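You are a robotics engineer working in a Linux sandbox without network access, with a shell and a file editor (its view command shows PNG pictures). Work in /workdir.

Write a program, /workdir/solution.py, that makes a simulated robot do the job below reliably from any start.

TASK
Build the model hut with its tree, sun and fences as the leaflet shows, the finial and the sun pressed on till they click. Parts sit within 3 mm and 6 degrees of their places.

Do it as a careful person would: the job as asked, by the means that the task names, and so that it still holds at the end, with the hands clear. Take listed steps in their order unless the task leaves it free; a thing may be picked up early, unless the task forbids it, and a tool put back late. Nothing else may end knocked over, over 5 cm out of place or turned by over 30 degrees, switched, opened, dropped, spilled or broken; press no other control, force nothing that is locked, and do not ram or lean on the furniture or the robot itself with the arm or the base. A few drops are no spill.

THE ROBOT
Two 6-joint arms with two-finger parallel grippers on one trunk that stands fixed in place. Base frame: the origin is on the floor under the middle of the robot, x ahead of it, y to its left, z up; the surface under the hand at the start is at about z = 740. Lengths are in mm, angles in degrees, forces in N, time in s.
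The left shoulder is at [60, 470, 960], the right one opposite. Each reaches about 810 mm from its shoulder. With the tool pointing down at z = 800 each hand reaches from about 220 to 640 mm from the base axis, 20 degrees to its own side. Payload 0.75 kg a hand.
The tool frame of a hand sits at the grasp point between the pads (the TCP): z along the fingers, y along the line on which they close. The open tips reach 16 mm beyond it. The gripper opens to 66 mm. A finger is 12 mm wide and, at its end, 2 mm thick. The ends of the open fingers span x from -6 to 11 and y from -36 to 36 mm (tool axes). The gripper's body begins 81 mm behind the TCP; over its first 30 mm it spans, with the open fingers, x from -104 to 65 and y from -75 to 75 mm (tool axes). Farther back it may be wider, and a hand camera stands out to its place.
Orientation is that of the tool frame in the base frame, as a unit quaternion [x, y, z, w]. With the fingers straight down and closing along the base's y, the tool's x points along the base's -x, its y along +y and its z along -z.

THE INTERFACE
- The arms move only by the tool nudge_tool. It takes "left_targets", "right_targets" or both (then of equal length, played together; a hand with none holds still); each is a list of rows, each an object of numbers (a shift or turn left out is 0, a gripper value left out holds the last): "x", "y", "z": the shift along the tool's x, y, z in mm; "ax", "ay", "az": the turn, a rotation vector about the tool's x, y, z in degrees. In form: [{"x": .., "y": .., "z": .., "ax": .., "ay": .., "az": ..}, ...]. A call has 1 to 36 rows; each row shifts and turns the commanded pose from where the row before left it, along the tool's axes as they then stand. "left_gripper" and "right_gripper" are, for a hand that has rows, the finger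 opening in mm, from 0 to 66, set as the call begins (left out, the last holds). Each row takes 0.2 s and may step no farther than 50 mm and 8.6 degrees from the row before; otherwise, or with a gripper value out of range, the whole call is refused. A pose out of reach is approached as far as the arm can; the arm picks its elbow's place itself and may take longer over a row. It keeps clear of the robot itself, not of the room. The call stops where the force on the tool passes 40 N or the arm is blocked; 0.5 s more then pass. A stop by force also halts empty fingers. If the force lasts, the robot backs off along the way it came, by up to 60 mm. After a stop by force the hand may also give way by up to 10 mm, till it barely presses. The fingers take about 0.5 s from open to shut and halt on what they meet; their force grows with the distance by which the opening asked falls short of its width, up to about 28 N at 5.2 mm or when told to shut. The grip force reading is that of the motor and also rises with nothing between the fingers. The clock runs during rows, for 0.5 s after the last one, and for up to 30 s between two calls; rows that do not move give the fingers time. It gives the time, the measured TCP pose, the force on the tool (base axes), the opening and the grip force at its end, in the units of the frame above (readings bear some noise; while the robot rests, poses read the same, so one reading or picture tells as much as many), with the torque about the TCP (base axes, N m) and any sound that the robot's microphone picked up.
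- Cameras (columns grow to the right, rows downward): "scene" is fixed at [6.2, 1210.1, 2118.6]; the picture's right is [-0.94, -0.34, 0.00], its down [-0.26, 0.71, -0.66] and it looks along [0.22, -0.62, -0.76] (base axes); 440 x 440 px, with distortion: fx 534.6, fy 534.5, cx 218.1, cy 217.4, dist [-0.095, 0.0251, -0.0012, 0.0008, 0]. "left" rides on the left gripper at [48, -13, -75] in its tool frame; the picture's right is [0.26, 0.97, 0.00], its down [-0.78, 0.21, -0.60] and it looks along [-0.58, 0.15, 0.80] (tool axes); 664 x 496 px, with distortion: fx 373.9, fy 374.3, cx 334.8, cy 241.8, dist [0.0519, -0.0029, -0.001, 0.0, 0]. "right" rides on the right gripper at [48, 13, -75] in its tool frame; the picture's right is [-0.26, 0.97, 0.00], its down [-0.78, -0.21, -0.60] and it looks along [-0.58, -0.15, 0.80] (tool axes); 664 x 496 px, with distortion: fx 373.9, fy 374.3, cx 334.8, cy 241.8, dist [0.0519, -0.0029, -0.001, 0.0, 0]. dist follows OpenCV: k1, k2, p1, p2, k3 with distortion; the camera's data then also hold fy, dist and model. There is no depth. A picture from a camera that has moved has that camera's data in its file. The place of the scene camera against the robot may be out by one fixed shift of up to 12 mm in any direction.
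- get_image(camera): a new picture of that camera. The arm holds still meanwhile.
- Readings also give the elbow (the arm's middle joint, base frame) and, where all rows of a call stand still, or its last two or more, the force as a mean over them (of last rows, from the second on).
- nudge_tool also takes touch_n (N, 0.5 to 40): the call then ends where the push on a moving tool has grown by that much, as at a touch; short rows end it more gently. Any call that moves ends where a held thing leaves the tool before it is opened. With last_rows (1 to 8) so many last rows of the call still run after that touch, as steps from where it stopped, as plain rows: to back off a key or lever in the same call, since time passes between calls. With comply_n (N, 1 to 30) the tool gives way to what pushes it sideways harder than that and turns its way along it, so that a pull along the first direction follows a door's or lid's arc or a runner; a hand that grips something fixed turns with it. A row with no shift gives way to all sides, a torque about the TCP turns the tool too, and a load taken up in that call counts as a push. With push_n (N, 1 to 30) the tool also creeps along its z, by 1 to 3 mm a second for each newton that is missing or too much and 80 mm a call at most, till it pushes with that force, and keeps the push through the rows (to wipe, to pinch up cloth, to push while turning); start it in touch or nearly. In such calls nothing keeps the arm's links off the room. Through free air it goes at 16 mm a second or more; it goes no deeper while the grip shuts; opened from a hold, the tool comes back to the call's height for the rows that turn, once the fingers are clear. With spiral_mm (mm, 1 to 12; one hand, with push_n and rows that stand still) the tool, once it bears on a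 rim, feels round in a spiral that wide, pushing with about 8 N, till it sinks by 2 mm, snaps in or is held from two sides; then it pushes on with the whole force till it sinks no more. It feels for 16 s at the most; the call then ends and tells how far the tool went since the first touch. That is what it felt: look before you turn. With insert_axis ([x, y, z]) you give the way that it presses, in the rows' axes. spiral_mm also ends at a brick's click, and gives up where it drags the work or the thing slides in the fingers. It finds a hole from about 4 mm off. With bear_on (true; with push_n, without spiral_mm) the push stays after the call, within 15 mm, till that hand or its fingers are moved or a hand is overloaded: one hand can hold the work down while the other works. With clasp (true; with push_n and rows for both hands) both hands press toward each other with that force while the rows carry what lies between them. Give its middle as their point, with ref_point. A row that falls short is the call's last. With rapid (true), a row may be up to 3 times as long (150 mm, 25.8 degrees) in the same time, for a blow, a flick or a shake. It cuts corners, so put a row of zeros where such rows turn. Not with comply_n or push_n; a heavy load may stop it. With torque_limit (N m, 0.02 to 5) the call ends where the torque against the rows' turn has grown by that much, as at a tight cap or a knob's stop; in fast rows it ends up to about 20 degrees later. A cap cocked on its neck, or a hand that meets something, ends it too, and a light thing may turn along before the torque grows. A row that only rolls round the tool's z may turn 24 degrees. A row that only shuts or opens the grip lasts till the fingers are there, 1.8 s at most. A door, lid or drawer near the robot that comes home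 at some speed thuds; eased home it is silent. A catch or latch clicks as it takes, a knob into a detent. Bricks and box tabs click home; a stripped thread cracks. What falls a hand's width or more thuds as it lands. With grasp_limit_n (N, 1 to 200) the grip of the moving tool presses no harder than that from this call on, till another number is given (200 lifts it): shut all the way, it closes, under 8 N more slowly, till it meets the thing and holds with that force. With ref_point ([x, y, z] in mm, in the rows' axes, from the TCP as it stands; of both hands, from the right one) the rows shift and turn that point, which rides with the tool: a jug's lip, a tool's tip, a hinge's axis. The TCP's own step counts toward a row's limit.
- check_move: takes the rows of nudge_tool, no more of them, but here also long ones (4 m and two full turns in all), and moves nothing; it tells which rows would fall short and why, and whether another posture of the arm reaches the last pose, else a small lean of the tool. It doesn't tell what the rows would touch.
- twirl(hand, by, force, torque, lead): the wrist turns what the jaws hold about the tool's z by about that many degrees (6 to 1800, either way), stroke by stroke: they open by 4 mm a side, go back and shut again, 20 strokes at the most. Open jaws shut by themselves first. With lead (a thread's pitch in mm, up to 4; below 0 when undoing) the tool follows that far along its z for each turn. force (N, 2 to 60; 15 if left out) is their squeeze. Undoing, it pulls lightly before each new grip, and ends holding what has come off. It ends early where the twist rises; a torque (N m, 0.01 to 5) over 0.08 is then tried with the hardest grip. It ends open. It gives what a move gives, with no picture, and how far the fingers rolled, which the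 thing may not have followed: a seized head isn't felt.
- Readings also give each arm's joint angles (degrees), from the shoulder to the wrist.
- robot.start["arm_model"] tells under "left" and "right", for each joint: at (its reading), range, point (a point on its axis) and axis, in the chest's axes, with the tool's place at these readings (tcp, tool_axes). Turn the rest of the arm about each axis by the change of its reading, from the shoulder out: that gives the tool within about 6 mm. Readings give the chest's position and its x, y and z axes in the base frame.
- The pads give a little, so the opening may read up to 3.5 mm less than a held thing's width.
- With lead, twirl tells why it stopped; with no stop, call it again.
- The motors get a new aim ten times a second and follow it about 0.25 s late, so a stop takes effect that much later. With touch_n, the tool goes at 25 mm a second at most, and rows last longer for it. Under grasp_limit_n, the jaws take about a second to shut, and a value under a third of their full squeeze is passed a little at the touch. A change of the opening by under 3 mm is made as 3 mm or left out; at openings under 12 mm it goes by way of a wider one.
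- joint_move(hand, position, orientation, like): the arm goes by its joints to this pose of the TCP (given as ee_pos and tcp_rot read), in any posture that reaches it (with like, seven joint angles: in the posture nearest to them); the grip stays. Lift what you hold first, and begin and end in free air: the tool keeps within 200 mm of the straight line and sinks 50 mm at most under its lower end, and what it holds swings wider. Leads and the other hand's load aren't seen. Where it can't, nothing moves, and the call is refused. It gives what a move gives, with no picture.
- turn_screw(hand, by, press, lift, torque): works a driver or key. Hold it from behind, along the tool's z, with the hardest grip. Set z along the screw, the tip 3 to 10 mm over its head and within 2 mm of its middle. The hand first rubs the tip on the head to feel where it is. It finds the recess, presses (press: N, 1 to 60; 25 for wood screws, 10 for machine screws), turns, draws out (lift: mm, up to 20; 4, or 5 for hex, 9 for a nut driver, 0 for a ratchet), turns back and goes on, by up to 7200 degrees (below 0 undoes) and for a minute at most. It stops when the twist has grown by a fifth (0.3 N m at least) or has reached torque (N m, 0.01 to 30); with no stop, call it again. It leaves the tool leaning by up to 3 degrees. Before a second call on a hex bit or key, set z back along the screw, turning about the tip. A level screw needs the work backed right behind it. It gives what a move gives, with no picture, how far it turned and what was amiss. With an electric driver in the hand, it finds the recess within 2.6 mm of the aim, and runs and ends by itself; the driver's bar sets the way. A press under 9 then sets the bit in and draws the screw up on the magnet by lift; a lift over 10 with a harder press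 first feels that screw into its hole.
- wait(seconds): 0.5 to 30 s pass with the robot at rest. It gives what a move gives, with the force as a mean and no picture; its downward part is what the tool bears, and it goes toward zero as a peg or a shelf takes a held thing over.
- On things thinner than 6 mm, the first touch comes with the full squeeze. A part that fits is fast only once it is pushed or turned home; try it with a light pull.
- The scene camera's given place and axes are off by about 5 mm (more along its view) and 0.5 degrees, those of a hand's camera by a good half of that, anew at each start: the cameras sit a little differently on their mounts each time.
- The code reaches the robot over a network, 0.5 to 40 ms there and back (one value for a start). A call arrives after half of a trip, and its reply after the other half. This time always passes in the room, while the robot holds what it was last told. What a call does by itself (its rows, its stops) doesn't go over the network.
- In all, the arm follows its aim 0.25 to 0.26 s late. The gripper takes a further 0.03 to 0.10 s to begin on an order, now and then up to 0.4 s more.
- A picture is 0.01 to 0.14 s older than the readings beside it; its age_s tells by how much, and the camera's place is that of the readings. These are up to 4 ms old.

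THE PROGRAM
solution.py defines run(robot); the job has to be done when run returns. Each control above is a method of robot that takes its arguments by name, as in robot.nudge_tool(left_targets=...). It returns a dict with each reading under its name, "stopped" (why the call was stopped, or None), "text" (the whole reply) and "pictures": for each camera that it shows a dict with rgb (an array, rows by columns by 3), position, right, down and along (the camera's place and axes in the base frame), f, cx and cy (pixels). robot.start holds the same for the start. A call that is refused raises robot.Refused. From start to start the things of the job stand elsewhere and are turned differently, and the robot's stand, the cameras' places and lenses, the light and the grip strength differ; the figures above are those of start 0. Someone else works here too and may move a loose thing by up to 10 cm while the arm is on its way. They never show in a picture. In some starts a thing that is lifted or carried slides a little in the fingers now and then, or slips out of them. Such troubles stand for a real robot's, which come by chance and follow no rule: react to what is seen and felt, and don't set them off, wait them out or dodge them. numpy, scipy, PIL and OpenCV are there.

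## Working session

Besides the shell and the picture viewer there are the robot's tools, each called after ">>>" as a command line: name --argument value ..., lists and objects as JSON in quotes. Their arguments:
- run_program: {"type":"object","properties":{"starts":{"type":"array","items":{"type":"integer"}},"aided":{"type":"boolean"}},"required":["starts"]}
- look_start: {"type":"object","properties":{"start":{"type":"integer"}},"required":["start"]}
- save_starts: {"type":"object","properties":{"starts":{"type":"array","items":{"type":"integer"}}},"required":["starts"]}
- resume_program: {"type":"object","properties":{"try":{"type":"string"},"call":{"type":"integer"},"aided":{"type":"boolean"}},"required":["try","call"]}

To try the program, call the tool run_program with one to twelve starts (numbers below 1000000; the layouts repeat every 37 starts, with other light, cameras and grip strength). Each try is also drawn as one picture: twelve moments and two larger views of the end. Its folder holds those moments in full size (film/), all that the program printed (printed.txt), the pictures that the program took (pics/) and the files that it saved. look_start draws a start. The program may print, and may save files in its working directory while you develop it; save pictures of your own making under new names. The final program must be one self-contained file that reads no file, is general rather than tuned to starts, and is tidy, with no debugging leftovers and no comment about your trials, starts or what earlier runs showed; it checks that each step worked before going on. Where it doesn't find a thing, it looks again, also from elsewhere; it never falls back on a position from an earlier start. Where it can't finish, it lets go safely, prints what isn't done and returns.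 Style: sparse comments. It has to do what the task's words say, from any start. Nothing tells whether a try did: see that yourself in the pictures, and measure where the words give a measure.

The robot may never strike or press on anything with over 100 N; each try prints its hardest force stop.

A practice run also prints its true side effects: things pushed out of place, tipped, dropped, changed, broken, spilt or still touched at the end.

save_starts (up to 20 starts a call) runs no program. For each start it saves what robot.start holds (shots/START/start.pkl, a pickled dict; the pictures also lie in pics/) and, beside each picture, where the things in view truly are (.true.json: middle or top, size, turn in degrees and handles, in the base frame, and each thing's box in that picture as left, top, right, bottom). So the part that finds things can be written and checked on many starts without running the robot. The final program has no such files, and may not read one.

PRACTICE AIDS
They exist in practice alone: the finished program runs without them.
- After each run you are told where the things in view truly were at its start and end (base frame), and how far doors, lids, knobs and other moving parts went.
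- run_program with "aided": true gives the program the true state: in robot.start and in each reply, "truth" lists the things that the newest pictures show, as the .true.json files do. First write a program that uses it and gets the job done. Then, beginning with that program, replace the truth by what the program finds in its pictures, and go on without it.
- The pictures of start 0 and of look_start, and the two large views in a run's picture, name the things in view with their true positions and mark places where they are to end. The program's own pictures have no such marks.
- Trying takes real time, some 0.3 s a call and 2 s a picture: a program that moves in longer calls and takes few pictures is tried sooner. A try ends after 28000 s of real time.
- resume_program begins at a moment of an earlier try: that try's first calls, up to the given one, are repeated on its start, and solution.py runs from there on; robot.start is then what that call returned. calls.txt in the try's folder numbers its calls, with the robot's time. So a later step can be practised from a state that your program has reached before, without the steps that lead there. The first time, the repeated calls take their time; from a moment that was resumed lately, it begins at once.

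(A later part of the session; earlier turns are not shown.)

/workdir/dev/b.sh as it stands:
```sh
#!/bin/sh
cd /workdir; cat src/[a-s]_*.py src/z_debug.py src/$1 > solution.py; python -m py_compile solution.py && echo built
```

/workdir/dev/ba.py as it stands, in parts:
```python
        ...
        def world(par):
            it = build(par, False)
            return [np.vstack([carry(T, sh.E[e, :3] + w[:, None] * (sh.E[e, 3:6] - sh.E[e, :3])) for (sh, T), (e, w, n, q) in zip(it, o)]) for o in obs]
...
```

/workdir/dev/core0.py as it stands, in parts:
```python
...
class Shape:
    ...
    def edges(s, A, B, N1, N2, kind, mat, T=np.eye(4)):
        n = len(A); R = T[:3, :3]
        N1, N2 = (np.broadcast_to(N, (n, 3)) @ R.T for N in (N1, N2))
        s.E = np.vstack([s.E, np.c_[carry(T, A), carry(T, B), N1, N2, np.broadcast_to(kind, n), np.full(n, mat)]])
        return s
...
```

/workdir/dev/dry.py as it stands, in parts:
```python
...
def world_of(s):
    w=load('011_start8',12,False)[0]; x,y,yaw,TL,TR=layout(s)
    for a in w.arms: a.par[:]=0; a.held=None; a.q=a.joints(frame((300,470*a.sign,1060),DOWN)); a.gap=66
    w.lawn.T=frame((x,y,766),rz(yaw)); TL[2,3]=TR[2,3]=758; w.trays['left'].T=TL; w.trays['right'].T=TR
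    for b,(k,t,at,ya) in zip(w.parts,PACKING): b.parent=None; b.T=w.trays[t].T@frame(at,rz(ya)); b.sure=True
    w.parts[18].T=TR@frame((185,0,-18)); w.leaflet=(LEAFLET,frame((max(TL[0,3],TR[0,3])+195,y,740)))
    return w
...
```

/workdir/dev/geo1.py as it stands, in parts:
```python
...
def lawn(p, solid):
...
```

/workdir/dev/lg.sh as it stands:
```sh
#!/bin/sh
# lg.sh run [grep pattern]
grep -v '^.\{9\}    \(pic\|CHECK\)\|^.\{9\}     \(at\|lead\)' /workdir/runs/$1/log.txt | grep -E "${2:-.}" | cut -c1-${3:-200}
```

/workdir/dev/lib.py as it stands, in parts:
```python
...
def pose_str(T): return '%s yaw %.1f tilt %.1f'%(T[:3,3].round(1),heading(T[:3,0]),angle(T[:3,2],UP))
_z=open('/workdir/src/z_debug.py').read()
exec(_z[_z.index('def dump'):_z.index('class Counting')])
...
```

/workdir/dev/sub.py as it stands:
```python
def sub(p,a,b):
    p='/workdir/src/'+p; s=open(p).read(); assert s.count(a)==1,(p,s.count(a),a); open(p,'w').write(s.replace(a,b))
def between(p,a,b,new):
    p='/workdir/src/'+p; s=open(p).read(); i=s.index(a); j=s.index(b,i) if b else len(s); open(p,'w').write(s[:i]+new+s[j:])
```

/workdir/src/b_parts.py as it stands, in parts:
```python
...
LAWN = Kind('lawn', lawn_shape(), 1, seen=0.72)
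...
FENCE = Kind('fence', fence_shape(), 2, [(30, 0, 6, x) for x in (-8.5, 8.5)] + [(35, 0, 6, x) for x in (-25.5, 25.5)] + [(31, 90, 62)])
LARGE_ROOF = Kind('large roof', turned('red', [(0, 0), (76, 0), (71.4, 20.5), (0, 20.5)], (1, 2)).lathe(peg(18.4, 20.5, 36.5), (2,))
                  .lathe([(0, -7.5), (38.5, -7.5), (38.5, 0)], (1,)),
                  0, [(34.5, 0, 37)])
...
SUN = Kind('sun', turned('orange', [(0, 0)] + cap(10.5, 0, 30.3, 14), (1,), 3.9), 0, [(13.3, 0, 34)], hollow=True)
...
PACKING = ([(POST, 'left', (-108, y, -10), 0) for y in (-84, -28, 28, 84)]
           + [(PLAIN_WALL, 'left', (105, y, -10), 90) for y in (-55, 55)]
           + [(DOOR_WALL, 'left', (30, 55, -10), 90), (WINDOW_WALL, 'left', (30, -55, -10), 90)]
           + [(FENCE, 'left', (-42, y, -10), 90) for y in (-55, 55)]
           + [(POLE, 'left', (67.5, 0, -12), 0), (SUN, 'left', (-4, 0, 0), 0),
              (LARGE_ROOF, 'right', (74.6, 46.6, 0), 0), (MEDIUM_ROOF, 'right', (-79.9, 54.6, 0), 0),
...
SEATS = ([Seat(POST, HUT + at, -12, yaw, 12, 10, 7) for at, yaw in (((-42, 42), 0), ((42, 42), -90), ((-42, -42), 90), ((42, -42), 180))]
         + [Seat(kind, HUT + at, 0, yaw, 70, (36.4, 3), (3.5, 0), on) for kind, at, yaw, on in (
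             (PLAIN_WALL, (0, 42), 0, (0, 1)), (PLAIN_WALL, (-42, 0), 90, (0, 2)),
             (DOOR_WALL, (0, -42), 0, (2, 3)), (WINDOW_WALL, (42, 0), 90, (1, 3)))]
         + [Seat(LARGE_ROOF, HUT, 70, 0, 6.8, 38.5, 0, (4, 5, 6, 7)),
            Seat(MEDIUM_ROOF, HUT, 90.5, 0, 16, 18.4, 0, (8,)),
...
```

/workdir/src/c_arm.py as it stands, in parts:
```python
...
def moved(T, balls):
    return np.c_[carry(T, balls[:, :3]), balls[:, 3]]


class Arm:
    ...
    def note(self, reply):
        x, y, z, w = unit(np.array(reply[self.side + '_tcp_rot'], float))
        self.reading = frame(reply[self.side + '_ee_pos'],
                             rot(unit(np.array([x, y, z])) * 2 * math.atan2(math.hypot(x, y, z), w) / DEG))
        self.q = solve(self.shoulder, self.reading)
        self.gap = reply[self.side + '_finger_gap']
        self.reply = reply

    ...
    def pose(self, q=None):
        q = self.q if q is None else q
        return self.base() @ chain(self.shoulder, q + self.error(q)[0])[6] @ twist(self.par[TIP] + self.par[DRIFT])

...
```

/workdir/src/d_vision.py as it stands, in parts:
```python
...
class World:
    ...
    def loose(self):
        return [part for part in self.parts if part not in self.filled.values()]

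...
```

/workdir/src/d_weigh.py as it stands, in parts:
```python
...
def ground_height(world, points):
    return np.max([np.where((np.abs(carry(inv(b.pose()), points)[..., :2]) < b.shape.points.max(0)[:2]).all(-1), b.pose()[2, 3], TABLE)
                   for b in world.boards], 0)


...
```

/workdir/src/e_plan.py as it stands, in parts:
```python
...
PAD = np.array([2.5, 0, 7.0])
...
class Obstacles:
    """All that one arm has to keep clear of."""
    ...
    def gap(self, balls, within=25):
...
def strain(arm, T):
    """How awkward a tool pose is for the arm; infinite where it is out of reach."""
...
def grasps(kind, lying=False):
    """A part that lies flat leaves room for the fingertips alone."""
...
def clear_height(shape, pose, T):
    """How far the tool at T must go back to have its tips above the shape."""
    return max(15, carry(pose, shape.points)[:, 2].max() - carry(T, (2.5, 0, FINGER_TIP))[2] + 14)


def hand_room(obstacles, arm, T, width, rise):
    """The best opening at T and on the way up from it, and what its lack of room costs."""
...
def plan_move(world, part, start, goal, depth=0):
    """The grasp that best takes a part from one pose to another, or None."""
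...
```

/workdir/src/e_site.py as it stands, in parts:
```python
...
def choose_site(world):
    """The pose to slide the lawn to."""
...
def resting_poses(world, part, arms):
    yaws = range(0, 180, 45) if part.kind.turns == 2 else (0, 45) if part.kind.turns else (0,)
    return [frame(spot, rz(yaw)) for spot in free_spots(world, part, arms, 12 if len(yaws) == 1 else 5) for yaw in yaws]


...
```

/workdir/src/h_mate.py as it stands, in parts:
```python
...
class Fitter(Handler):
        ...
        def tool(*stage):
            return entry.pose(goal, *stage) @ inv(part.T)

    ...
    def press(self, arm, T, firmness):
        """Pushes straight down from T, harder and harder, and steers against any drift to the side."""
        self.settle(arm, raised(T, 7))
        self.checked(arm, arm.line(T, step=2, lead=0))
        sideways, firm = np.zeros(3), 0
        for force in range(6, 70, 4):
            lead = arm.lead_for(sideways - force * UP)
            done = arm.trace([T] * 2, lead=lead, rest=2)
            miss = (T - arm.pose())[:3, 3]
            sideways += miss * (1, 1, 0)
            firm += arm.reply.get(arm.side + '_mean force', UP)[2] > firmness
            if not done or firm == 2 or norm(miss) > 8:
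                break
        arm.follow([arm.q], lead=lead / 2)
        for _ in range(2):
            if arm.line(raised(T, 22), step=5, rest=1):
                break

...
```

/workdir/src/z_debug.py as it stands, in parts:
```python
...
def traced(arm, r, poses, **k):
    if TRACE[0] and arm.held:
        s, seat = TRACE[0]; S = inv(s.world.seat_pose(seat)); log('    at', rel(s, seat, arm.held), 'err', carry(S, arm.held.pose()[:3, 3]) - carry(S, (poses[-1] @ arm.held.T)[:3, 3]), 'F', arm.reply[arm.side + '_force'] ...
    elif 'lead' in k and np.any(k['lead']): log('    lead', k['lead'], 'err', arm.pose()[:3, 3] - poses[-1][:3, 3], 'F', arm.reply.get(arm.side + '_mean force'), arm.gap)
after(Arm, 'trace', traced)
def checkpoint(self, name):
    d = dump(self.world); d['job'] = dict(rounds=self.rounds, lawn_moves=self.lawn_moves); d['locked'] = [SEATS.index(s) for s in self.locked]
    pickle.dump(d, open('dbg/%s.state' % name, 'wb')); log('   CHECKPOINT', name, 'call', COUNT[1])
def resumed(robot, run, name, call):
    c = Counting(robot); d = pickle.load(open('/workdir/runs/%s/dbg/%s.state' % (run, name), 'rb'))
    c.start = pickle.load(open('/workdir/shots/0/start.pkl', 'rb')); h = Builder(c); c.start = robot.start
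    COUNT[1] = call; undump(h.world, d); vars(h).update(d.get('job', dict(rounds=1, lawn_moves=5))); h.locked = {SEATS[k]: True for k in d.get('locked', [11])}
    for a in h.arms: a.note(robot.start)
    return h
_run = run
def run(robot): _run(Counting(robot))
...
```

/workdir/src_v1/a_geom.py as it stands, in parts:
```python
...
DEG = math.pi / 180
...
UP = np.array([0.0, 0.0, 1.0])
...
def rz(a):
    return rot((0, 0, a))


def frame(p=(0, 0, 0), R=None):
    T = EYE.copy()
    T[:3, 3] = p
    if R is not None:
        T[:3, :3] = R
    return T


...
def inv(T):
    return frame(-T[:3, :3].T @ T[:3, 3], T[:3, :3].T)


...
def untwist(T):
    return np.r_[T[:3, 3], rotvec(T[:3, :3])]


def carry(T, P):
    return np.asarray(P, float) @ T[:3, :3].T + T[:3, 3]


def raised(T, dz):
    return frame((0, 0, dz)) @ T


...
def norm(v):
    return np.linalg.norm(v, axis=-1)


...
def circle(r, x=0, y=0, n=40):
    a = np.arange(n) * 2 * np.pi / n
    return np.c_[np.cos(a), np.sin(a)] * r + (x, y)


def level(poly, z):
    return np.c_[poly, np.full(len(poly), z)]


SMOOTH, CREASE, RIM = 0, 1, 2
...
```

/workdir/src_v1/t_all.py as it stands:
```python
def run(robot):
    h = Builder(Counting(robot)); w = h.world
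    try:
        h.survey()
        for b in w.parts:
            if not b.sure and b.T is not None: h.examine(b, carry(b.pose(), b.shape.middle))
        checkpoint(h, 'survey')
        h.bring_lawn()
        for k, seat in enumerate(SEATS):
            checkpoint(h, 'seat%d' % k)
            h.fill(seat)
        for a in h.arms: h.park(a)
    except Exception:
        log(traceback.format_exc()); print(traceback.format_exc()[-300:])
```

View /workdir/runs/021_start0/film.png

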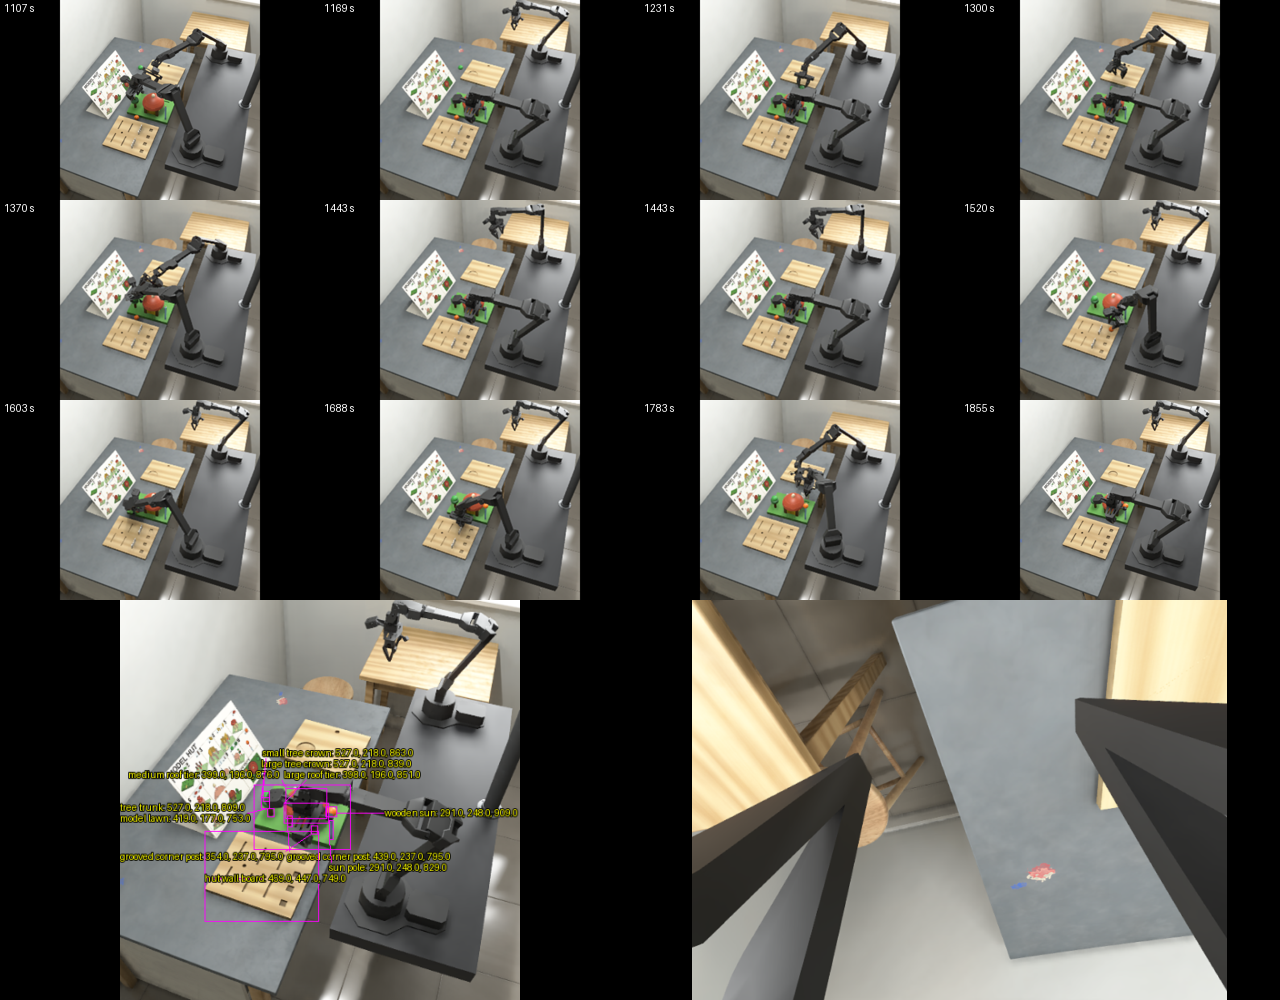

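```bash
cd /workdir/dev && python - <<'E'
from sub import *
sub('z_debug.py',"open('dbg/%s.state' % name, 'wb')","open('dbg/%d.state' % COUNT[1], 'wb')")
sub('z_debug.py',"def resumed(robot, run, name, call):","def resumed(robot, run, call, skip=True):")
sub('z_debug.py',"'/workdir/runs/%s/dbg/%s.state' % (run, name)","'/workdir/runs/%s/dbg/%d.state' % (run, call)")
sub('z_debug.py',"    for a in h.arms: a.note(robot.start)\n","    for a in h.arms: a.note(robot.start)\n    if skip: h.survey = lambda f=h.survey, n=[]: f() if n else n.append(1)\n")
sub('h_mate.py','''        sideways, firm = np.zeros(3), 0
''','''        sideways = np.zeros(3)
''')
sub('h_mate.py','''            firm += arm.reply.get(arm.side + '_mean force', UP)[2] > firmness
            if not done or firm == 2 or norm(miss) > 8:''','''            if not done or arm.reply[arm.side + '_force'][2] > firmness or norm(miss) > 8:''')
sub('z_debug.py',"arm.reply.get(arm.side + '_mean force'), arm.gap","arm.reply.get(arm.side + '_mean force'), arm.reply[arm.side + '_force'], arm.gap")
E
cat > q3.py <<'E'
from dry import *
for s in (14,19,8):
    w=world_of(s); w.lawn.T=choose_site(w)
    for seat in SEATS[:17]:
        b=next(p for p in w.loose() if p.kind is seat.kind); b.T=w.lawn.T@seat.T; w.filled[seat]=b
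    b=w.parts[8]; goal=w.lawn.T@SEATS[17].T; print(s,pose_str(w.lawn.T))
    for arm in w.arms:
        O=Obstacles(w,arm,moved_to={b:goal},alone=True); res=[]
        for g in grasps(FENCE):
            for k,spin in enumerate(FENCE.spins):
                T=goal@spin@g.tool
                if T[2,2]<-.42 and max(strain(arm,T),strain(arm,raised(T,30)))<np.inf:
                    t,o=hand_room(O,arm,T,g.width,clear_height(b.shape,goal,T))
                    res.append((round(t+g.cost+strain(arm,T),1),g.width,carry(g.tool,PAD)[0].round(),round(math.atan2(g.tool[0 if g.width==6 else 1,2],-g.tool[2,2])/DEG),k,o))
        print(arm.side,len(res),[tuple(map(float,r[:5])) for r in sorted(res,key=lambda r:r[0])[:6]])
    print(plan_move(w,b,goal,goal,10),len(resting_poses(w,b,w.arms)))
E
cd ..; python dev/q3.py
```

```text
14 [411.  -1. 766.] yaw -3.0 tilt 0.0
left 13 [(inf, 6.0, -26.0, 40.0, 0.0), (inf, 6.0, -26.0, 50.0, 0.0), (inf, 6.0, -26.0, 60.0, 0.0), (inf, 6.0, 26.0, -60.0, 1.0), (inf, 6.0, 25.0, -50.0, 1.0), (inf, 6.0, 26.0, -40.0, 1.0)]
right 84 [(0.9, 6.0, 26.0, 0.0, 0.0), (1.0, 6.0, -26.0, 0.0, 1.0), (1.3, 6.0, -8.0, 10.0, 1.0), (1.7, 6.0, 8.0, -10.0, 0.0), (1.8, 62.0, 0.0, 10.0, 0.0), (2.0, 62.0, 0.0, 20.0, 0.0)]
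<lib.Grasp object at 0x7fcf8ab43a70> 20
19 [425.  43. 766.] yaw 1.5 tilt 0.0
left 38 [(inf, 6.0, -8.0, -60.0, 1.0), (inf, 6.0, -8.0, -50.0, 1.0), (inf, 6.0, -8.0, -40.0, 1.0), (inf, 6.0, -8.0, -30.0, 1.0), (inf, 6.0, -8.0, 30.0, 0.0), (inf, 6.0, -8.0, 40.0, 0.0)]
right 65 [(1.9, 62.0, 0.0, 10.0, 0.0), (2.0, 62.0, 0.0, 20.0, 0.0), (2.4, 62.0, 0.0, 30.0, 0.0), (2.5, 62.0, 0.0, -10.0, 1.0), (3.0, 62.0, 0.0, 40.0, 0.0), (3.2, 62.0, 0.0, -20.0, 1.0)]
<lib.Grasp object at 0x7fcf8a999310> 20
8 [330.  -2. 766.] yaw 87.5 tilt 0.0
left 76 [(0.8, 6.0, -8.0, 10.0, 1.0), (0.8, 6.0, -26.0, 10.0, 1.0), (0.9, 6.0, -8.0, 20.0, 1.0), (0.9, 6.0, -26.0, 0.0, 1.0), (1.0, 6.0, -26.0, 20.0, 1.0), (1.0, 6.0, 26.0, 0.0, 0.0)]
right 58 [(inf, 6.0, -8.0, -60.0, 1.0), (inf, 6.0, -8.0, -50.0, 1.0), (inf, 6.0, -8.0, -40.0, 1.0), (inf, 6.0, -8.0, -30.0, 1.0), (inf, 6.0, -8.0, -20.0, 1.0), (inf, 6.0, -8.0, -10.0, 1.0)]
<lib.Grasp object at 0x7fcf8ab42a30> 20
```

```bash
cd /workdir && cat > dev/q3.py <<'E'
from dry import *
for s in (14,):
    w=world_of(s); w.lawn.T=choose_site(w)
    for seat in SEATS[:17]:
        b=next(p for p in w.loose() if p.kind is seat.kind); b.T=w.lawn.T@seat.T; w.filled[seat]=b
    b=w.parts[8]; goal=w.lawn.T@SEATS[17].T; print(s,pose_str(w.lawn.T),[t.T[:3,3] for t in w.trays.values()])
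    f=lambda g: g and (g.arm.side,round(g.cost,1))
    for rest in resting_poses(w,b,w.arms): print(pose_str(rest),f(plan_move(w,b,b.pose(),rest)),f(plan_move(w,b,rest,goal,10)))
E
python dev/q3.py
```

```text
14 [411.  -1. 766.] yaw -3.0 tilt 0.0 [array([459.97, 333.98, 758.  ]), array([ 463.22, -300.89,  758.  ])]
[500. -15. 766.] yaw 0.0 tilt 0.0 None None
[500. -15. 766.] yaw 45.0 tilt 0.0 None None
[500. -15. 766.] yaw 90.0 tilt 0.0 None ('right', np.float64(7.4))
[500. -15. 766.] yaw 135.0 tilt 0.0 None None
[515. -60. 766.] yaw 0.0 tilt 0.0 None ('right', np.float64(3.5))
[515. -60. 766.] yaw 45.0 tilt 0.0 None ('right', np.float64(2.1))
[515. -60. 766.] yaw 90.0 tilt 0.0 None ('right', np.float64(3.0))
[515. -60. 766.] yaw 135.0 tilt 0.0 None ('right', np.float64(3.7))
[455. 150. 740.] yaw 0.0 tilt 0.0 ('left', np.float64(1.3)) None
[455. 150. 740.] yaw 45.0 tilt 0.0 ('left', np.float64(1.4)) None
[455. 150. 740.] yaw 90.0 tilt 0.0 ('left', np.float64(1.5)) None
[455. 150. 740.] yaw 135.0 tilt 0.0 ('left', np.float64(1.3)) None
[ 350. -225.  758.] yaw 0.0 tilt 0.0 None ('right', np.float64(1.7))
[ 350. -225.  758.] yaw 45.0 tilt 0.0 None ('right', np.float64(1.7))
[ 350. -225.  758.] yaw 90.0 tilt 0.0 None ('right', np.float64(1.7))
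[ 350. -225.  758.] yaw 135.0 tilt 0.0 None ('right', np.float64(1.7))
[500. 150. 740.] yaw 0.0 tilt 0.0 ('left', np.float64(1.3)) None
[500. 150. 740.] yaw 45.0 tilt 0.0 ('left', np.float64(1.4)) None
[500. 150. 740.] yaw 90.0 tilt 0.0 ('left', np.float64(1.5)) None
[500. 150. 740.] yaw 135.0 tilt 0.0 ('left', np.float64(1.3)) None
```

```bash
cd /workdir/dev && python - <<'E'
from sub import *
between('e_site.py',"def free_spots","def cradle_poses",'''def resting_poses(world, part, arms):
    """Upright poses on level places with room for a part, within easy reach of these arms."""
    kind, cloud = part.kind, part.shape.cloud[:, :3]
    front = min(carry(tray.pose(), tray.shape.points)[:, 0].min() for tray in world.trays.values())
    grid = np.mgrid[front + 10:600:10, -480:481:10].reshape(2, -1).T
    cost = np.max([np.abs(norm(grid - arm.shoulder[:2]) - 420) for arm in arms], 0)
    bottom = cloud[:, 2].min()
    foot = cloud[(cloud[:, 2] < bottom + 0.1) & (norm(cloud[:, :2]) < (40 if kind.turns else 28))]
    rims = LAWN.shape.edges[LAWN.shape.edges[:, 12] == RIM]
    holes = [carry(world.lawn.pose(), np.vstack(np.linspace(rims[:, :3], rims[:, 3:6], 6)))] * bool(kind.turns or norm(foot[:, :2]).max() < 15)
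    holes += [carry(world.trays[tray].pose() @ frame(at, rz(yaw)), other.shape.cloud[other.shape.cloud[:, 2] < 1, :3])
              for other, tray, at, yaw in PACKING if at[2] or other is LARGE_ROOF]
    holes = cKDTree(np.vstack(holes)[:, :2])
    foot, body = (np.vstack([P + step for step in level(circle(r, n=8), 0)]) for P, r in ((foot, 16 if kind is SUN else 7), (part.shape.points, 14)))
    obstacles = Obstacles(world, arms[0], [part, *world.boards], floor=0, alone=True)
    yaws = range(0, 180, 45) if kind.turns == 2 else (0, 45) if kind.turns else (0,)
    poses = []
    for place, yaw in itertools.product(grid[np.argsort(cost)], yaws):
        T = frame((*place, 0), rz(yaw))
        if any(norm(untwist(inv(T) @ other) * (1, 1, 0, 0, 0, 1)) < 35 for other in poses):
            continue
        ground = ground_height(world, carry(T, foot)).min()
        T = raised(T, ground - bottom)
        if (ground_height(world, carry(T, body)).max() == ground and holes.query(carry(T, foot)[:, :2])[0].min() > 5
                and obstacles.gap(moved(T, part.shape.cloud)) > 16):
            poses.append(T)
            if len(poses) == 10 + 3 * len(yaws):
                break
    return poses


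''')
E
cd ..; python dev/q3.py; (for i in 0 1; do python dev/dry.py $(seq $i 2 36) > /tmp/dry$i.txt 2>&1 & done; wait; cat /tmp/dry[01].txt | sort -n | sed 's/c  0.0//; s/[a-z]:[LR][123] //g')
```

```text
14 [411.  -1. 766.] yaw -3.0 tilt 0.0 [array([459.97, 333.98, 758.  ]), array([ 463.22, -300.89,  758.  ])]
[302.3   0.  766. ] yaw 45.0 tilt 0.0 ('left', np.float64(1.6)) ('right', np.float64(2.7))
[302.3   0.  766. ] yaw 90.0 tilt 0.0 None None
[302.3  30.  766. ] yaw 135.0 tilt 0.0 None None
[312.3  40.  766. ] yaw 90.0 tilt 0.0 None None
[302.3 -50.  766. ] yaw 0.0 tilt 0.0 ('left', np.float64(1.4)) ('right', np.float64(1.7))
[462.3   0.  766. ] yaw 90.0 tilt 0.0 None None
[382.3 -60.  766. ] yaw 0.0 tilt 0.0 None ('right', np.float64(8.6))
[482.3   0.  766. ] yaw 135.0 tilt 0.0 None None
[ 302.3 -120.   740. ] yaw 0.0 tilt 0.0 None ('right', np.float64(1.7))
[492.3   0.  766. ] yaw 0.0 tilt 0.0 None None
[482.3 -10.  766. ] yaw 45.0 tilt 0.0 None None
[422.3 -60.  766. ] yaw 0.0 tilt 0.0 None None
[302.3 130.  740. ] yaw 0.0 tilt 0.0 ('left', np.float64(6.2)) None
[492.3 -20.  766. ] yaw 90.0 tilt 0.0 None ('right', np.float64(3.6))
[492.3  20.  766. ] yaw 90.0 tilt 0.0 None None
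[ 342.3 -120.   740. ] yaw 0.0 tilt 0.0 None ('right', np.float64(1.7))
[ 302.3 -140.   740. ] yaw 45.0 tilt 0.0 None ('right', np.float64(1.7))
[ 302.3 -140.   740. ] yaw 135.0 tilt 0.0 ('left', np.float64(3.3)) ('right', np.float64(1.7))
[482.3 -40.  766. ] yaw 135.0 tilt 0.0 None None
[482.3  40.  766. ] yaw 45.0 tilt 0.0 None None
[342.3 130.  740. ] yaw 0.0 tilt 0.0 ('left', np.float64(4.2)) None
[472.3  50.  766. ] yaw 90.0 tilt 0.0 ('left', np.float64(2.6)) None
 0 yaw   0 move( -50,  30,  0)  l0 | l:R9(60) m:L4(40) s:R1L1 f:R1L1 t:R1L1 l:R2L2 s:R3L2  17s
 1 yaw -88 move(-110,   0,  0)  l24 | p:L3L3 s:L8(140)L5(60)L2 f:L4  15s
 2 yaw  35 move( -60,  10, 45)  l0 | t:R2L4(50) l:R5(40)L5(40) f:L4(30)R3  23s
 3 yaw  -1 move( -50, -30,  0)  l0 | t:R1L1 l:R2L4 s:R3L2 s:L8(130)L5(60)L1 f:L2R4(30)  27s
 4 yaw -89 move(-110, -20,  0)  l8 |  5s
 5 yaw -91 move(-130,  20,  0)  l8 | m:R4 s:R4(40) s:L8(130)L7(50)L1  15s
 6 yaw  96 move( -70,  20, -7)  l0 | t:R1L2 l:R2L5(20) s:R3L4  18s
 7 yaw -93 move(-160, -10,  0)  l16 | s:L8(140)L5(60)L2  12s
 8 yaw  80 move(-100,  10,  7)  r0 | f:L2R4  12s
 9 yaw -86 move(-130, -10,  0)  l0 | s:L8(130)L4(50)L1  14s
10 yaw -89 move(-130,   0,  0)  l0 |  6s
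11 yaw  -8 move( -40,  50,  7)  l0 | l:R4(50) m:R5(50) s:R4 f:R4 t:R1L1 l:R2L2 s:R3L2 s:L8(130)L5(60)L1  24s
12 yaw -78 move(-110,   0, -7)  l8 |  6s
13 yaw-160 move( -50,   0, 45)  l8 | s:L8(130)L4L2  12s
14 yaw  -3 move( -30,  10,  0)  l0 | t:R5(50) l:R4 f:L2R3  9s
15 yaw  92 move(-170, -10,  0)  l8 | t:R1L2 l:R4L4 s:R4 s:L9(130)L10(50)L3 f:L6(30)R6(30)  43s
16 yaw 162 move( -50,  90, 15)  l16 |  5s
17 yaw -85 move(-110,   0,  0)  l0 | s:L8(130)L5(60)L3  14s
18 yaw-167 move( -30,  60,  0)  l0 | m:R4(40)  5s
19 yaw  -6 move( -40,  60,  7)  l8 | t:R1L1 l:R2L2 s:R2L2 s:L8(140)L4L1 f:L1R4  23s
20 yaw -93 move(-110, -20,  0)  l8 |  6s
21 yaw  10 move( -40,  50, -7)  l0 | l:R4 m:L4(40) s:R4 t:R1L1 l:R2L2 s:R3L2 s:L8(130)L6(60)L1  23s
22 yaw -97 move(-100, -10,  0)  l0 | l:R4 m:L4(40) s:R4  5s
23 yaw -92 move( -70,   0,  0)  l0 | s:L8(120)L4(50)L1  13s
24 yaw-148 move( -80,  30, 45)  l8 | m:R4(50) s:R4 s:R5(40)  5s
25 yaw 160 move( -30,  40, 15)  l8 | p:L4 s:L8(130)L5(50)L4  17s
26 yaw -12 move( -30,  40,  0)  l0 | l:L6(50) s:R1L2 f:R1L1 t:R1L1 l:R2L2 s:R5(40)L2  18s
27 yaw   6 move( -40,  80,  0)  l0 | l:R4(50) m:L5(40) s:R4(50) f:R4 t:R1L1 l:R2L2 s:R3L2 s:L8(130)L5(60)L1  23s
28 yaw -91 move(-150,   0,  0)  l0 | m:L4  6s
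29 yaw-163 move( -20,  40,  7)  l0 | l:R4 m:R4(50) s:R4 s:L8(130)L4(50)L2  9s
30 yaw  78 move(-120,   0,  7)  l0 | t:R1L1 l:R2L2 s:R2L3  20s
31 yaw-173 move( -40,  90, -7)  l8 | m:R4 s:L8(140)L5(60)L2  13s
32 yaw -83 move( -80,  20, -7)  r8 | f:L4  6s
33 yaw -92 move(-110,   0,  0)  l8 | s:L8(140)L5(60)L2  12s
34 yaw -92 move(-110, -10,  0)  l0 |  6s
35 yaw -94 move(-120, -10,  0)  l0 | l:R4(50) s:R4(50) f:R4(50) s:L8(120)L6(50)L3  13s
36 yaw -83 move(-100,  50, -7)  r0 |  7s
```

```bash
cd /workdir/dev && sed -i 's/if len(poses) == 10 + 3 \* len(yaws):/if len(poses) == 16 + 6 * len(yaws):/' ../src/e_site.py && ./b.sh t_all.py
```

```text
built
```

>>> run_program --starts '[1,2,13,14]'

```text
start 1: the program ran to its end; ended at 536 s after 311 calls; force stops 0; side effects: none; picture: runs/022_start1/film.png
truly, at the start (base frame, mm): model lawn middle [521.0, -7.0, 753.0], turned -88.0 degrees; grooved corner post middle [391.0, 382.0, 789.0], turned -92.0 degrees; grooved corner post middle [389.0, 326.0, 789.0], turned -92.0 degrees; grooved corner post middle [386.0, 270.0, 789.0], turned -92.0 degrees; grooved corner post middle [384.0, 214.0, 789.0], turned -92.0 degrees; door wall middle [528.0, 347.0, 783.0], turned -92.0 degrees; window wall middle [523.0, 237.0, 783.0], turned -92.0 degrees; plain wall middle [603.0, 344.0, 783.0], turned -92.0 degrees; plain wall middle [598.0, 234.0, 783.0], turned -92.0 degrees; picket fence middle [456.0, 350.0, 770.0], turned -92.0 degrees; picket fence middle [451.0, 240.0, 770.0], turned -92.0 degrees; large roof tier middle [584.0, -315.0, 772.0], turned -89.0 degrees; medium roof tier middle [430.0, -309.0, 776.0], turned -89.0 degrees; small roof tier middle [414.0, -437.0, 775.0],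 turned -89.0 degrees; tree trunk middle [504.0, -462.0, 801.0], turned -89.0 degrees; large tree crown middle [562.0, -450.0, 769.0], turned -89.0 degrees
truly, at the end (base frame, mm): model lawn middle [420.0, -7.0, 753.0], turned -85.0 degrees; grooved corner post middle [398.0, -28.0, 795.0], turned 4.0 degrees; grooved corner post middle [391.0, 55.0, 795.0], turned -85.0 degrees; grooved corner post middle [482.0, -22.0, 795.0], turned 94.0 degrees; grooved corner post middle [475.0, 62.0, 795.0], turned -176.0 degrees; door wall middle [530.0, 347.0, 783.0], turned -93.0 degrees; window wall middle [527.0, 237.0, 783.0], turned -93.0 degrees; plain wall middle [432.0, 59.0, 801.0], turned 5.0 degrees; plain wall middle [479.0, 20.0, 801.0], turned -85.0 degrees; picket fence middle [453.0, 241.0, 770.0], turned -93.0 degrees; large roof tier middle [584.0, -315.0, 772.0], turned -89.0 degrees; medium roof tier middle [430.0, -309.0, 776.0], turned -89.0 degrees; small roof tier middle [414.0, -437.0, 775.0], turned -89.0 degrees; tree trunk middle [504.0, -462.0, 801.0], turned -89.0 degrees; large tree crown middle [562.0, -450.0, 769.0], turned -89.0 degrees; small tree crown middle [630.0, -449.0, 771.0], turned -89.0 degrees
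Looking again: no free way.
Looking again: no free way.
Looking again: no free way.
Looking again: no free way.
Looking again: no free way.
Looking again: no free way.
Not done: a door wall is not in place; a window wall is not in place; a large roof is not in place; a medium roof is not in place; a small roof is not in place; a finial is not in place; a pole is not in place; a trunk is not in place; a large crown is not in place; a small crown is not in place; a sun is not in place; a fence is not in place; a fence is not in place.

start 2: the program ran to its end; ended at 1521 s after 756 calls; force stops 0; side effects: none; picture: runs/022_start2/film.png
truly, at the start (base frame, mm): model lawn middle [458.0, 32.0, 753.0], turned 35.0 degrees; grooved corner post middle [349.0, 445.0, 789.0], turned -89.0 degrees; grooved corner post middle [350.0, 389.0, 789.0], turned -89.0 degrees; grooved corner post middle [351.0, 333.0, 789.0], turned -89.0 degrees; grooved corner post middle [352.0, 277.0, 789.0], turned -89.0 degrees; door wall middle [488.0, 418.0, 783.0], turned -89.0 degrees; window wall middle [490.0, 308.0, 783.0], turned -89.0 degrees; plain wall middle [563.0, 419.0, 783.0], turned -89.0 degrees; plain wall middle [565.0, 309.0, 783.0], turned -89.0 degrees; picket fence middle [416.0, 417.0, 770.0], turned -89.0 degrees; picket fence middle [418.0, 307.0, 770.0], turned -89.0 degrees; large roof tier middle [535.0, -274.0, 772.0], turned -92.0 degrees; medium roof tier middle [381.0, -261.0, 776.0], turned -92.0 degrees; small roof tier middle [345.0, -415.0, 775.0], turned 15.0 degrees; tree trunk middle [449.0, -417.0, 801.0], turned -92.0 degrees; large tree crown middle [507.0, -407.0, 769.0], turned -92.0 degrees
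truly, at the end (base frame, mm): model lawn middle [394.0, 38.0, 753.0], turned 77.0 degrees; grooved corner post middle [340.0, 72.0, 795.0], turned -103.0 degrees; picket fence middle [417.0, 417.0, 770.0], turned -89.0 degrees; picket fence middle [419.0, 307.0, 770.0], turned -89.0 degrees; large roof tier middle [371.0, 23.0, 850.0], turned -57.0 degrees; medium roof tier middle [371.0, 23.0, 875.0], turned -103.0 degrees; small roof tier middle [371.0, 23.0, 897.0], turned -13.0 degrees; tree trunk middle [449.0, -417.0, 801.0], turned -92.0 degrees; large tree crown middle [507.0, -407.0, 769.0], turned -92.0 degrees; small tree crown middle [596.0, -397.0, 771.0], turned -65.0 degrees; sun pole middle [528.0, 364.0, 821.0], turned -89.0 degrees; roof finial middle [450.0, -369.0, 771.0], turned -92.0 degrees; wooden sun middle [527.0, 266.0, 773.0], turned -90.0 degrees; hut wall board middle [460.0, 362.0, 749.0], turned -89.0 degrees; hut roof board middle [459.0, -318.0, 749.0], turned -92.0 degrees
Looking again: out of reach.
Looking again: no free way.
Looking again: the finial is not to be seen.
Looking again: the finial is not to be seen.
Looking again: the finial is not to be seen.
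Looking again: the finial is not to be seen.
Looking again: the finial is not to be seen.
Looking again: the finial is not to be seen.
Not done: a finial is not in place; a pole is not in place; a trunk is not in place; a large crown is not in place; a small crown is not in place; a sun is not in place; a fence is not in place; a fence is not in place.

start 13: the program ran to its end; ended at 1509 s after 770 calls; force stops 1, the hardest at 59 N; side effects: none; picture: runs/022_start13/film.png
truly, at the start (base frame, mm): model lawn middle [460.0, 46.0, 753.0], turned -160.0 degrees; grooved corner post middle [349.0, 455.0, 789.0], turned -95.0 degrees; grooved corner post middle [344.0, 400.0, 789.0], turned -95.0 degrees; grooved corner post middle [340.0, 344.0, 789.0], turned -95.0 degrees; grooved corner post middle [335.0, 288.0, 789.0], turned -95.0 degrees; door wall middle [484.0, 415.0, 783.0], turned -95.0 degrees; window wall middle [475.0, 305.0, 783.0], turned -95.0 degrees; plain wall middle [559.0, 409.0, 783.0], turned -95.0 degrees; plain wall middle [550.0, 299.0, 783.0], turned -95.0 degrees; picket fence middle [412.0, 421.0, 770.0], turned -95.0 degrees; picket fence middle [403.0, 311.0, 770.0], turned -95.0 degrees; large roof tier middle [532.0, -278.0, 772.0], turned -95.0 degrees; medium roof tier middle [380.0, -255.0, 776.0], turned -95.0 degrees; small roof tier middle [350.0, -381.0, 775.0], turned -95.0 degrees; tree trunk middle [437.0, -415.0, 801.0], turned -95.0 degrees; large tree crown middle [496.0, -409.0, 769.0], turned -95.0 degrees
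truly, at the end (base frame, mm): model lawn middle [414.0, 77.0, 753.0], turned -172.0 degrees; grooved corner post middle [391.0, 98.0, 795.0], turned -81.0 degrees; grooved corner post middle [474.0, 110.0, 795.0], turned -172.0 degrees; grooved corner post middle [403.0, 15.0, 795.0], turned 8.0 degrees; grooved corner post middle [486.0, 27.0, 795.0], turned 98.0 degrees; door wall middle [433.0, 104.0, 801.0], turned 8.0 degrees; plain wall middle [445.0, 21.0, 801.0], turned -171.0 degrees; picket fence middle [412.0, 421.0, 770.0], turned -95.0 degrees; picket fence middle [403.0, 312.0, 770.0], turned -95.0 degrees; large roof tier middle [437.0, 61.0, 850.0], turned -22.0 degrees; medium roof tier middle [437.0, 61.0, 875.0], turned -157.0 degrees; small roof tier middle [437.0, 60.0, 897.0], turned -171.0 degrees; tree trunk middle [421.0, -424.0, 801.0], turned -98.0 degrees; large tree crown middle [483.0, -418.0, 769.0], turned -97.0 degrees; small tree crown middle [548.0, -508.0, 753.0], turned 163.0 degrees; sun pole middle [517.0, 357.0, 821.0], turned -95.0 degrees
Looking again: the fingers missed the sockets.
Looking again: the finial is not to be seen.
Looking again: the finial is not to be seen.
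Looking again: the finial is not to be seen.
Looking again: the finial is not to be seen.
Looking again: the finial is not to be seen.
Looking again: the finial is not to be seen.
Not done: a finial is not in place; a pole is not in place; a trunk is not in place; a large crown is not in place; a small crown is not in place; a sun is not in place; a fence is not in place; a fence is not in place.

start 14: the program ran to its end; ended at 1322 s after 661 calls; force stops 0; side effects: none; picture: runs/022_start14/film.png
truly, at the start (base frame, mm): model lawn middle [441.0, -11.0, 753.0], turned -3.0 degrees; grooved corner post middle [340.0, 400.0, 789.0], turned -81.0 degrees; grooved corner post middle [349.0, 345.0, 789.0], turned -81.0 degrees; grooved corner post middle [358.0, 289.0, 789.0], turned -81.0 degrees; grooved corner post middle [367.0, 234.0, 789.0], turned -81.0 degrees; door wall middle [481.0, 393.0, 783.0], turned -81.0 degrees; window wall middle [498.0, 284.0, 783.0], turned -81.0 degrees; plain wall middle [555.0, 404.0, 783.0], turned -81.0 degrees; plain wall middle [572.0, 296.0, 783.0], turned -81.0 degrees; picket fence middle [410.0, 382.0, 770.0], turned -81.0 degrees; picket fence middle [427.0, 273.0, 770.0], turned -81.0 degrees; large roof tier middle [537.0, -253.0, 772.0], turned -89.0 degrees; medium roof tier middle [383.0, -248.0, 776.0], turned -89.0 degrees; small roof tier middle [368.0, -377.0, 775.0], turned -89.0 degrees; tree trunk middle [458.0, -401.0, 801.0], turned -89.0 degrees; large tree crown middle [516.0, -388.0, 769.0], turned -89.0 degrees
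truly, at the end (base frame, mm): model lawn middle [408.0, 49.0, 753.0], turned -2.0 degrees; grooved corner post middle [430.0, 108.0, 795.0], turned 178.0 degrees; grooved corner post middle [346.0, 111.0, 795.0], turned -92.0 degrees; plain wall middle [387.0, 109.0, 801.0], turned 178.0 degrees; picket fence middle [409.0, 381.0, 770.0], turned -81.0 degrees; picket fence middle [426.0, 273.0, 770.0], turned -81.0 degrees; large roof tier middle [388.0, 67.0, 850.0], turned -62.0 degrees; medium roof tier middle [388.0, 67.0, 875.0], turned -17.0 degrees; small roof tier middle [387.0, 68.0, 897.0], turned -165.0 degrees; tree trunk middle [454.0, -409.0, 802.0], turned -91.0 degrees; large tree crown middle [516.0, -388.0, 769.0], turned -89.0 degrees; small tree crown middle [638.0, -409.0, 753.0], turned -51.0 degrees; sun pole middle [526.0, 344.0, 821.0], turned -81.0 degrees; roof finial middle [457.0, -353.0, 771.0], turned -89.0 degrees; wooden sun middle [443.0, 205.0, 773.0], turned 24.0 degrees; hut wall board middle [459.0, 334.0, 749.0], turned -81.0 degrees
Looking again: the finial is not to be seen.
Looking again: the finial is not to be seen.
Looking again: the finial is not to be seen.
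Looking again: the finial is not to be seen.
Looking again: the finial is not to be seen.
Looking again: the finial is not to be seen.
Not done: a finial is not in place; a pole is not in place; a trunk is not in place; a large crown is not in place; a small crown is not in place; a sun is not in place; a fence is not in place; a fence is not in place.
```

```bash
cd /workdir/dev; for s in 1 2 13 14; do echo "== $s"; ./lg.sh 022_start$s 'TROUBLE|REPLY|EXAMINE|SLIDE|slid|False|weak' 230 | head -22; done
```

```text
== 1
  29   45 EXAMINE sun True [556. 200. 755.] [550.2 200.1 757.6] yaw -1 tilt 0.0 pic 13
  29   48 SLIDE [513.8  -8.4 766. ] yaw -88 tilt 0.0 to [403.8  -8.4 766. ] yaw -88 tilt 0.0
  53   69  slid [411.3  -8.5 766. ] yaw -85 tilt 0.0
  74   93  ENTER pos False [ 1. -1.] [7 7] [ 1.69  1.83 12.32  0.34 -0.31  0.04]
 113  137  ENTER pos False [1. 1.] [7 7] [-0.89  3.07 13.    0.74  0.12  0.05]
 127  150  ENTER pos False [ 1. -1.] [7 7] [ 1.1   1.03  6.71  0.38  0.15 -0.11]
 140  162  ENTER pos False [ 1. -1.] [7 7] [-1.67  2.86 12.82  0.76  0.53 -0.15]
 153  174  ENTER pos False [1. 1.] [7 7] [-0.86  2.67 13.21  0.86  0.36  0.32]
 308  366 TROUBLE no free way | route < travel < park < close_on < take < fill pic 68
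 309  367 TROUBLE no free way | route < travel < park < survey pic 68
 309  367 TROUBLE no free way | route < travel < park < survey pic 68
 309  367 TROUBLE no free way | route < travel < park < survey pic 68
 309  368 TROUBLE no free way | route < travel < park < survey pic 68
 309  368 TROUBLE no free way | route < travel < park < survey pic 68
== 2
  30   47 EXAMINE small roof True [ 356. -400.  781.] [ 339.6 -413.7  757.9] yaw 0 tilt 0.2 pic 14
  36   57 EXAMINE small crown True [ 592. -392.  778.] [ 593.5 -396.1  757.3] yaw 3 tilt 0.0 pic 17
  45   77 EXAMINE sun True [524. 268. 755.] [522.  267.  757.6] yaw -0 tilt 0.0 pic 20
  45   79 SLIDE [454.8  32.9 766. ] yaw 35 tilt 0.0 to [394.8  42.9 766. ] yaw 80 tilt 0.0
  69   99  slid [391.7  39.9 766. ] yaw 77 tilt 0.0
 145  191  ENTER pos False [1. 1.] [7 7] [-2.82  1.27 12.2   0.53  0.23  0.1 ]
 158  203  ENTER pos False [ 1. -1.] [7 7] [-1.19  1.77  9.02  0.5   0.36 -0.07]
 197  249  ENTER pos False [ 1. -1.] [7 7] [ 2.08 -0.02  8.71  0.22 -0.24  0.05]
 273  342  ENTER pw False [-1.  1.] [3.5 0. ] [ 0.09  1.13 56.58  0.66  0.45 -0.23]
 284  352 TROUBLE out of reach | trace < enter < enter < mate < fill pic 67
 321  413 EXAMINE small crown True [ 593. -396.  771.] [ 594.5 -394.9  757. ] yaw 0 tilt 0.0 pic 82
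 346  445  ENTER pw False [1. 1.] [3.5 0. ] [-1.14 -0.14 66.07  0.36  0.08  0.19]
 366  466 TROUBLE no free way | route < travel < park < close_on < take < fill pic 90
 543  692 EXAMINE finial False [ 448. -368.  772.] [ 447.  -367.7  758. ] yaw -1 tilt 0.0 pic 132
 543  692 TROUBLE the finial is not to be seen | fill pic 132
 574  733 EXAMINE finial False [600. 316. 764.] [ 447. -368.  758.] yaw -2 tilt 0.0 pic 146
 581  745 EXAMINE finial False [ 588. -432.  776.] [ 447.2 -367.8  758. ] yaw -2 tilt 0.0 pic 149
 587  756 EXAMINE finial False [ 447. -368.  772.] [ 447.2 -367.9  758. ] yaw -2 tilt 0.0 pic 152
 595  771 EXAMINE finial False [600. 248. 764.] [ 447.2 -367.9  758. ] yaw -1 tilt 0.0 pic 155
 595  771 TROUBLE the finial is not to be seen | fill pic 155
 620  812 EXAMINE finial False [ 532. -296.  752.] None pic 167
 627  824 EXAMINE finial False [328. 452. 776.] None pic 170
== 13
  30   51 EXAMINE small crown True [ 544. -496.  778.] [ 550.  -507.8  766.6] yaw -145 tilt 179.9 pic 14
  37   68 EXAMINE sun True [372. 536. 767.] [365.4 532.6 768.8] yaw -96 tilt 151.6 pic 17
  37   71 SLIDE [464.7  47.  766. ] yaw -160 tilt 0.0 to [414.7  77.  766. ] yaw -175 tilt 0.0
  72   98 TROUBLE the fingers missed the sockets | slide_lawn < bring_lawn pic 22
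  92  130 SLIDE [464.7  46.8 766. ] yaw -160 tilt 0.0 to [414.7  76.8 766. ] yaw -175 tilt 0.0
 124  161  slid [418.3  77.9 766. ] yaw -172 tilt 0.0
 171  231  ENTER pos False [ 1. -1.] [7 7] [-1.36 -0.04 12.77 -0.24  0.09 -0.19]
 237  322  ENTER pos False [1. 1.] [7 7] [ 1.71 -3.08 12.01 -0.67 -0.37 -0.12]
 251  338  ENTER pos False [ 1. -1.] [7 7] [ 0.26  0.57  8.43 -0.32 -0.28  0.03]
 362  492  ENTER dw False [-1.  1.] [3.5 0. ] [-2.23  2.13 69.03  0.49  0.65 -0.03]
 471  647  ENTER mr False [0.71 0.71] [0 0] [ 0.16  0.14 14.57 -0.11  0.29 -0.  ]
 512  700  ENTER sr False [0.71 0.71] [0 0] [-0.68 -0.76 12.51 -0.1   0.16 -0.  ]
 540  740 EXAMINE finial False [ 443. -367.  772.] [ 442.3 -367.3  758. ] yaw -6 tilt 0.0 pic 118
 540  740 TROUBLE the finial is not to be seen | fill pic 118
 564  782 EXAMINE trunk True [ 438. -415.  802.] [ 437.6 -415.3  820.9] yaw -74 tilt 179.8 pic 129
 570  798 EXAMINE large crown True [ 497. -409.  769.] [ 497.3 -409.1  757.6] yaw 1 tilt 0.1 pic 132
 576  813 EXAMINE small crown True [ 550. -508.  753.] [ 550.3 -508.   767. ] yaw -60 tilt 178.9 pic 135
 583  828 EXAMINE finial False [588. 240. 764.] [ 443.3 -367.6  758. ] yaw -6 tilt 0.0 pic 138
 590  844 EXAMINE finial False [236. -76. 776.] [ 443.3 -367.7  758. ] yaw -6 tilt 0.0 pic 141
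 595  854 REPLY stopped in row 22 (right hand): the force on the tool passed its limit at 59 N (the readings are from after the stop); the commanded pose is now the measured one ["right joints allow a turn about the tool's z of: [
 595  857 EXAMINE finial False [ 443. -368.  772.] [ 443.3 -367.7  758. ] yaw -6 tilt 0.0 pic 143
 601  873 EXAMINE finial False [ 608. -236.  764.] [ 443.3 -367.7  758. ] yaw -6 tilt 0.0 pic 146
== 14
  30   47 EXAMINE small crown True [ 640. -404.  766.] [ 647.1 -406.2  740.3] yaw 1 tilt 0.1 pic 14
  37   61 EXAMINE sun True [452. 208. 767.] [449.3 206.8 757.7] yaw 2 tilt 0.0 pic 17
  37   63 SLIDE [447.8 -10.4 766. ] yaw -2 tilt 0.0 to [417.8  49.6 766. ] yaw -2 tilt 0.0
  59   82  slid [414.8  50.4 766. ] yaw -1 tilt 0.0
 108  140  ENTER pos False [ 1. -1.] [7 7] [ 0.03  1.9  11.21  0.44 -0.37  0.32]
 175  220  ENTER pos False [1. 1.] [7 7] [-1.58  0.05 11.51  0.61 -0.01  0.12]
 248  311  ENTER pw False [-1.  1.] [3.5 0. ] [-0.53  0.65 70.67  0.13  0.33  0.07]
 359  449  ENTER lr False [0.71 0.71] [0 0] [-0.16  1.1   6.5   0.07 -0.27 -0.  ]
 443  550 EXAMINE finial False [ 467. -350.  772.] [ 466.6 -350.6  758. ] yaw 2 tilt 0.0 pic 99
 443  550 TROUBLE the finial is not to be seen | fill pic 99
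 469  587 EXAMINE finial False [ 616. -264.  764.] [ 466.9 -350.5  758. ] yaw 2 tilt 0.0 pic 111
 475  596 EXAMINE finial False [ 464. -344.  776.] [ 466.8 -350.5  758. ] yaw 2 tilt 0.0 pic 114
 482  610 EXAMINE finial False [612. 316. 764.] [ 466.8 -350.5  758. ] yaw 2 tilt 0.0 pic 117
 482  610 TROUBLE the finial is not to be seen | fill pic 117
 505  645 EXAMINE large crown True [ 526. -385.  769.] [ 526.4 -385.4  757.8] yaw -3 tilt 0.1 pic 128
 511  657 EXAMINE small crown True [ 648. -406.  754.] [ 648.3 -406.3  740.2] yaw -3 tilt 0.0 pic 131
 517  669 EXAMINE finial False [ 332. -380.  764.] None pic 134
 523  678 EXAMINE finial False [ 364. -292.  764.] None pic 137
 529  687 EXAMINE finial False [ 332. -428.  752.] None pic 140
 529  687 TROUBLE the finial is not to be seen | fill pic 140
 553  720 EXAMINE trunk True [ 470. -399.  802.] [ 468.7 -399.5  822. ] yaw -74 tilt 179.7 pic 151
 559  731 EXAMINE large crown True [ 527. -386.  769.] [ 526.6 -385.8  757.4] yaw -1 tilt 0.2 pic 154
```

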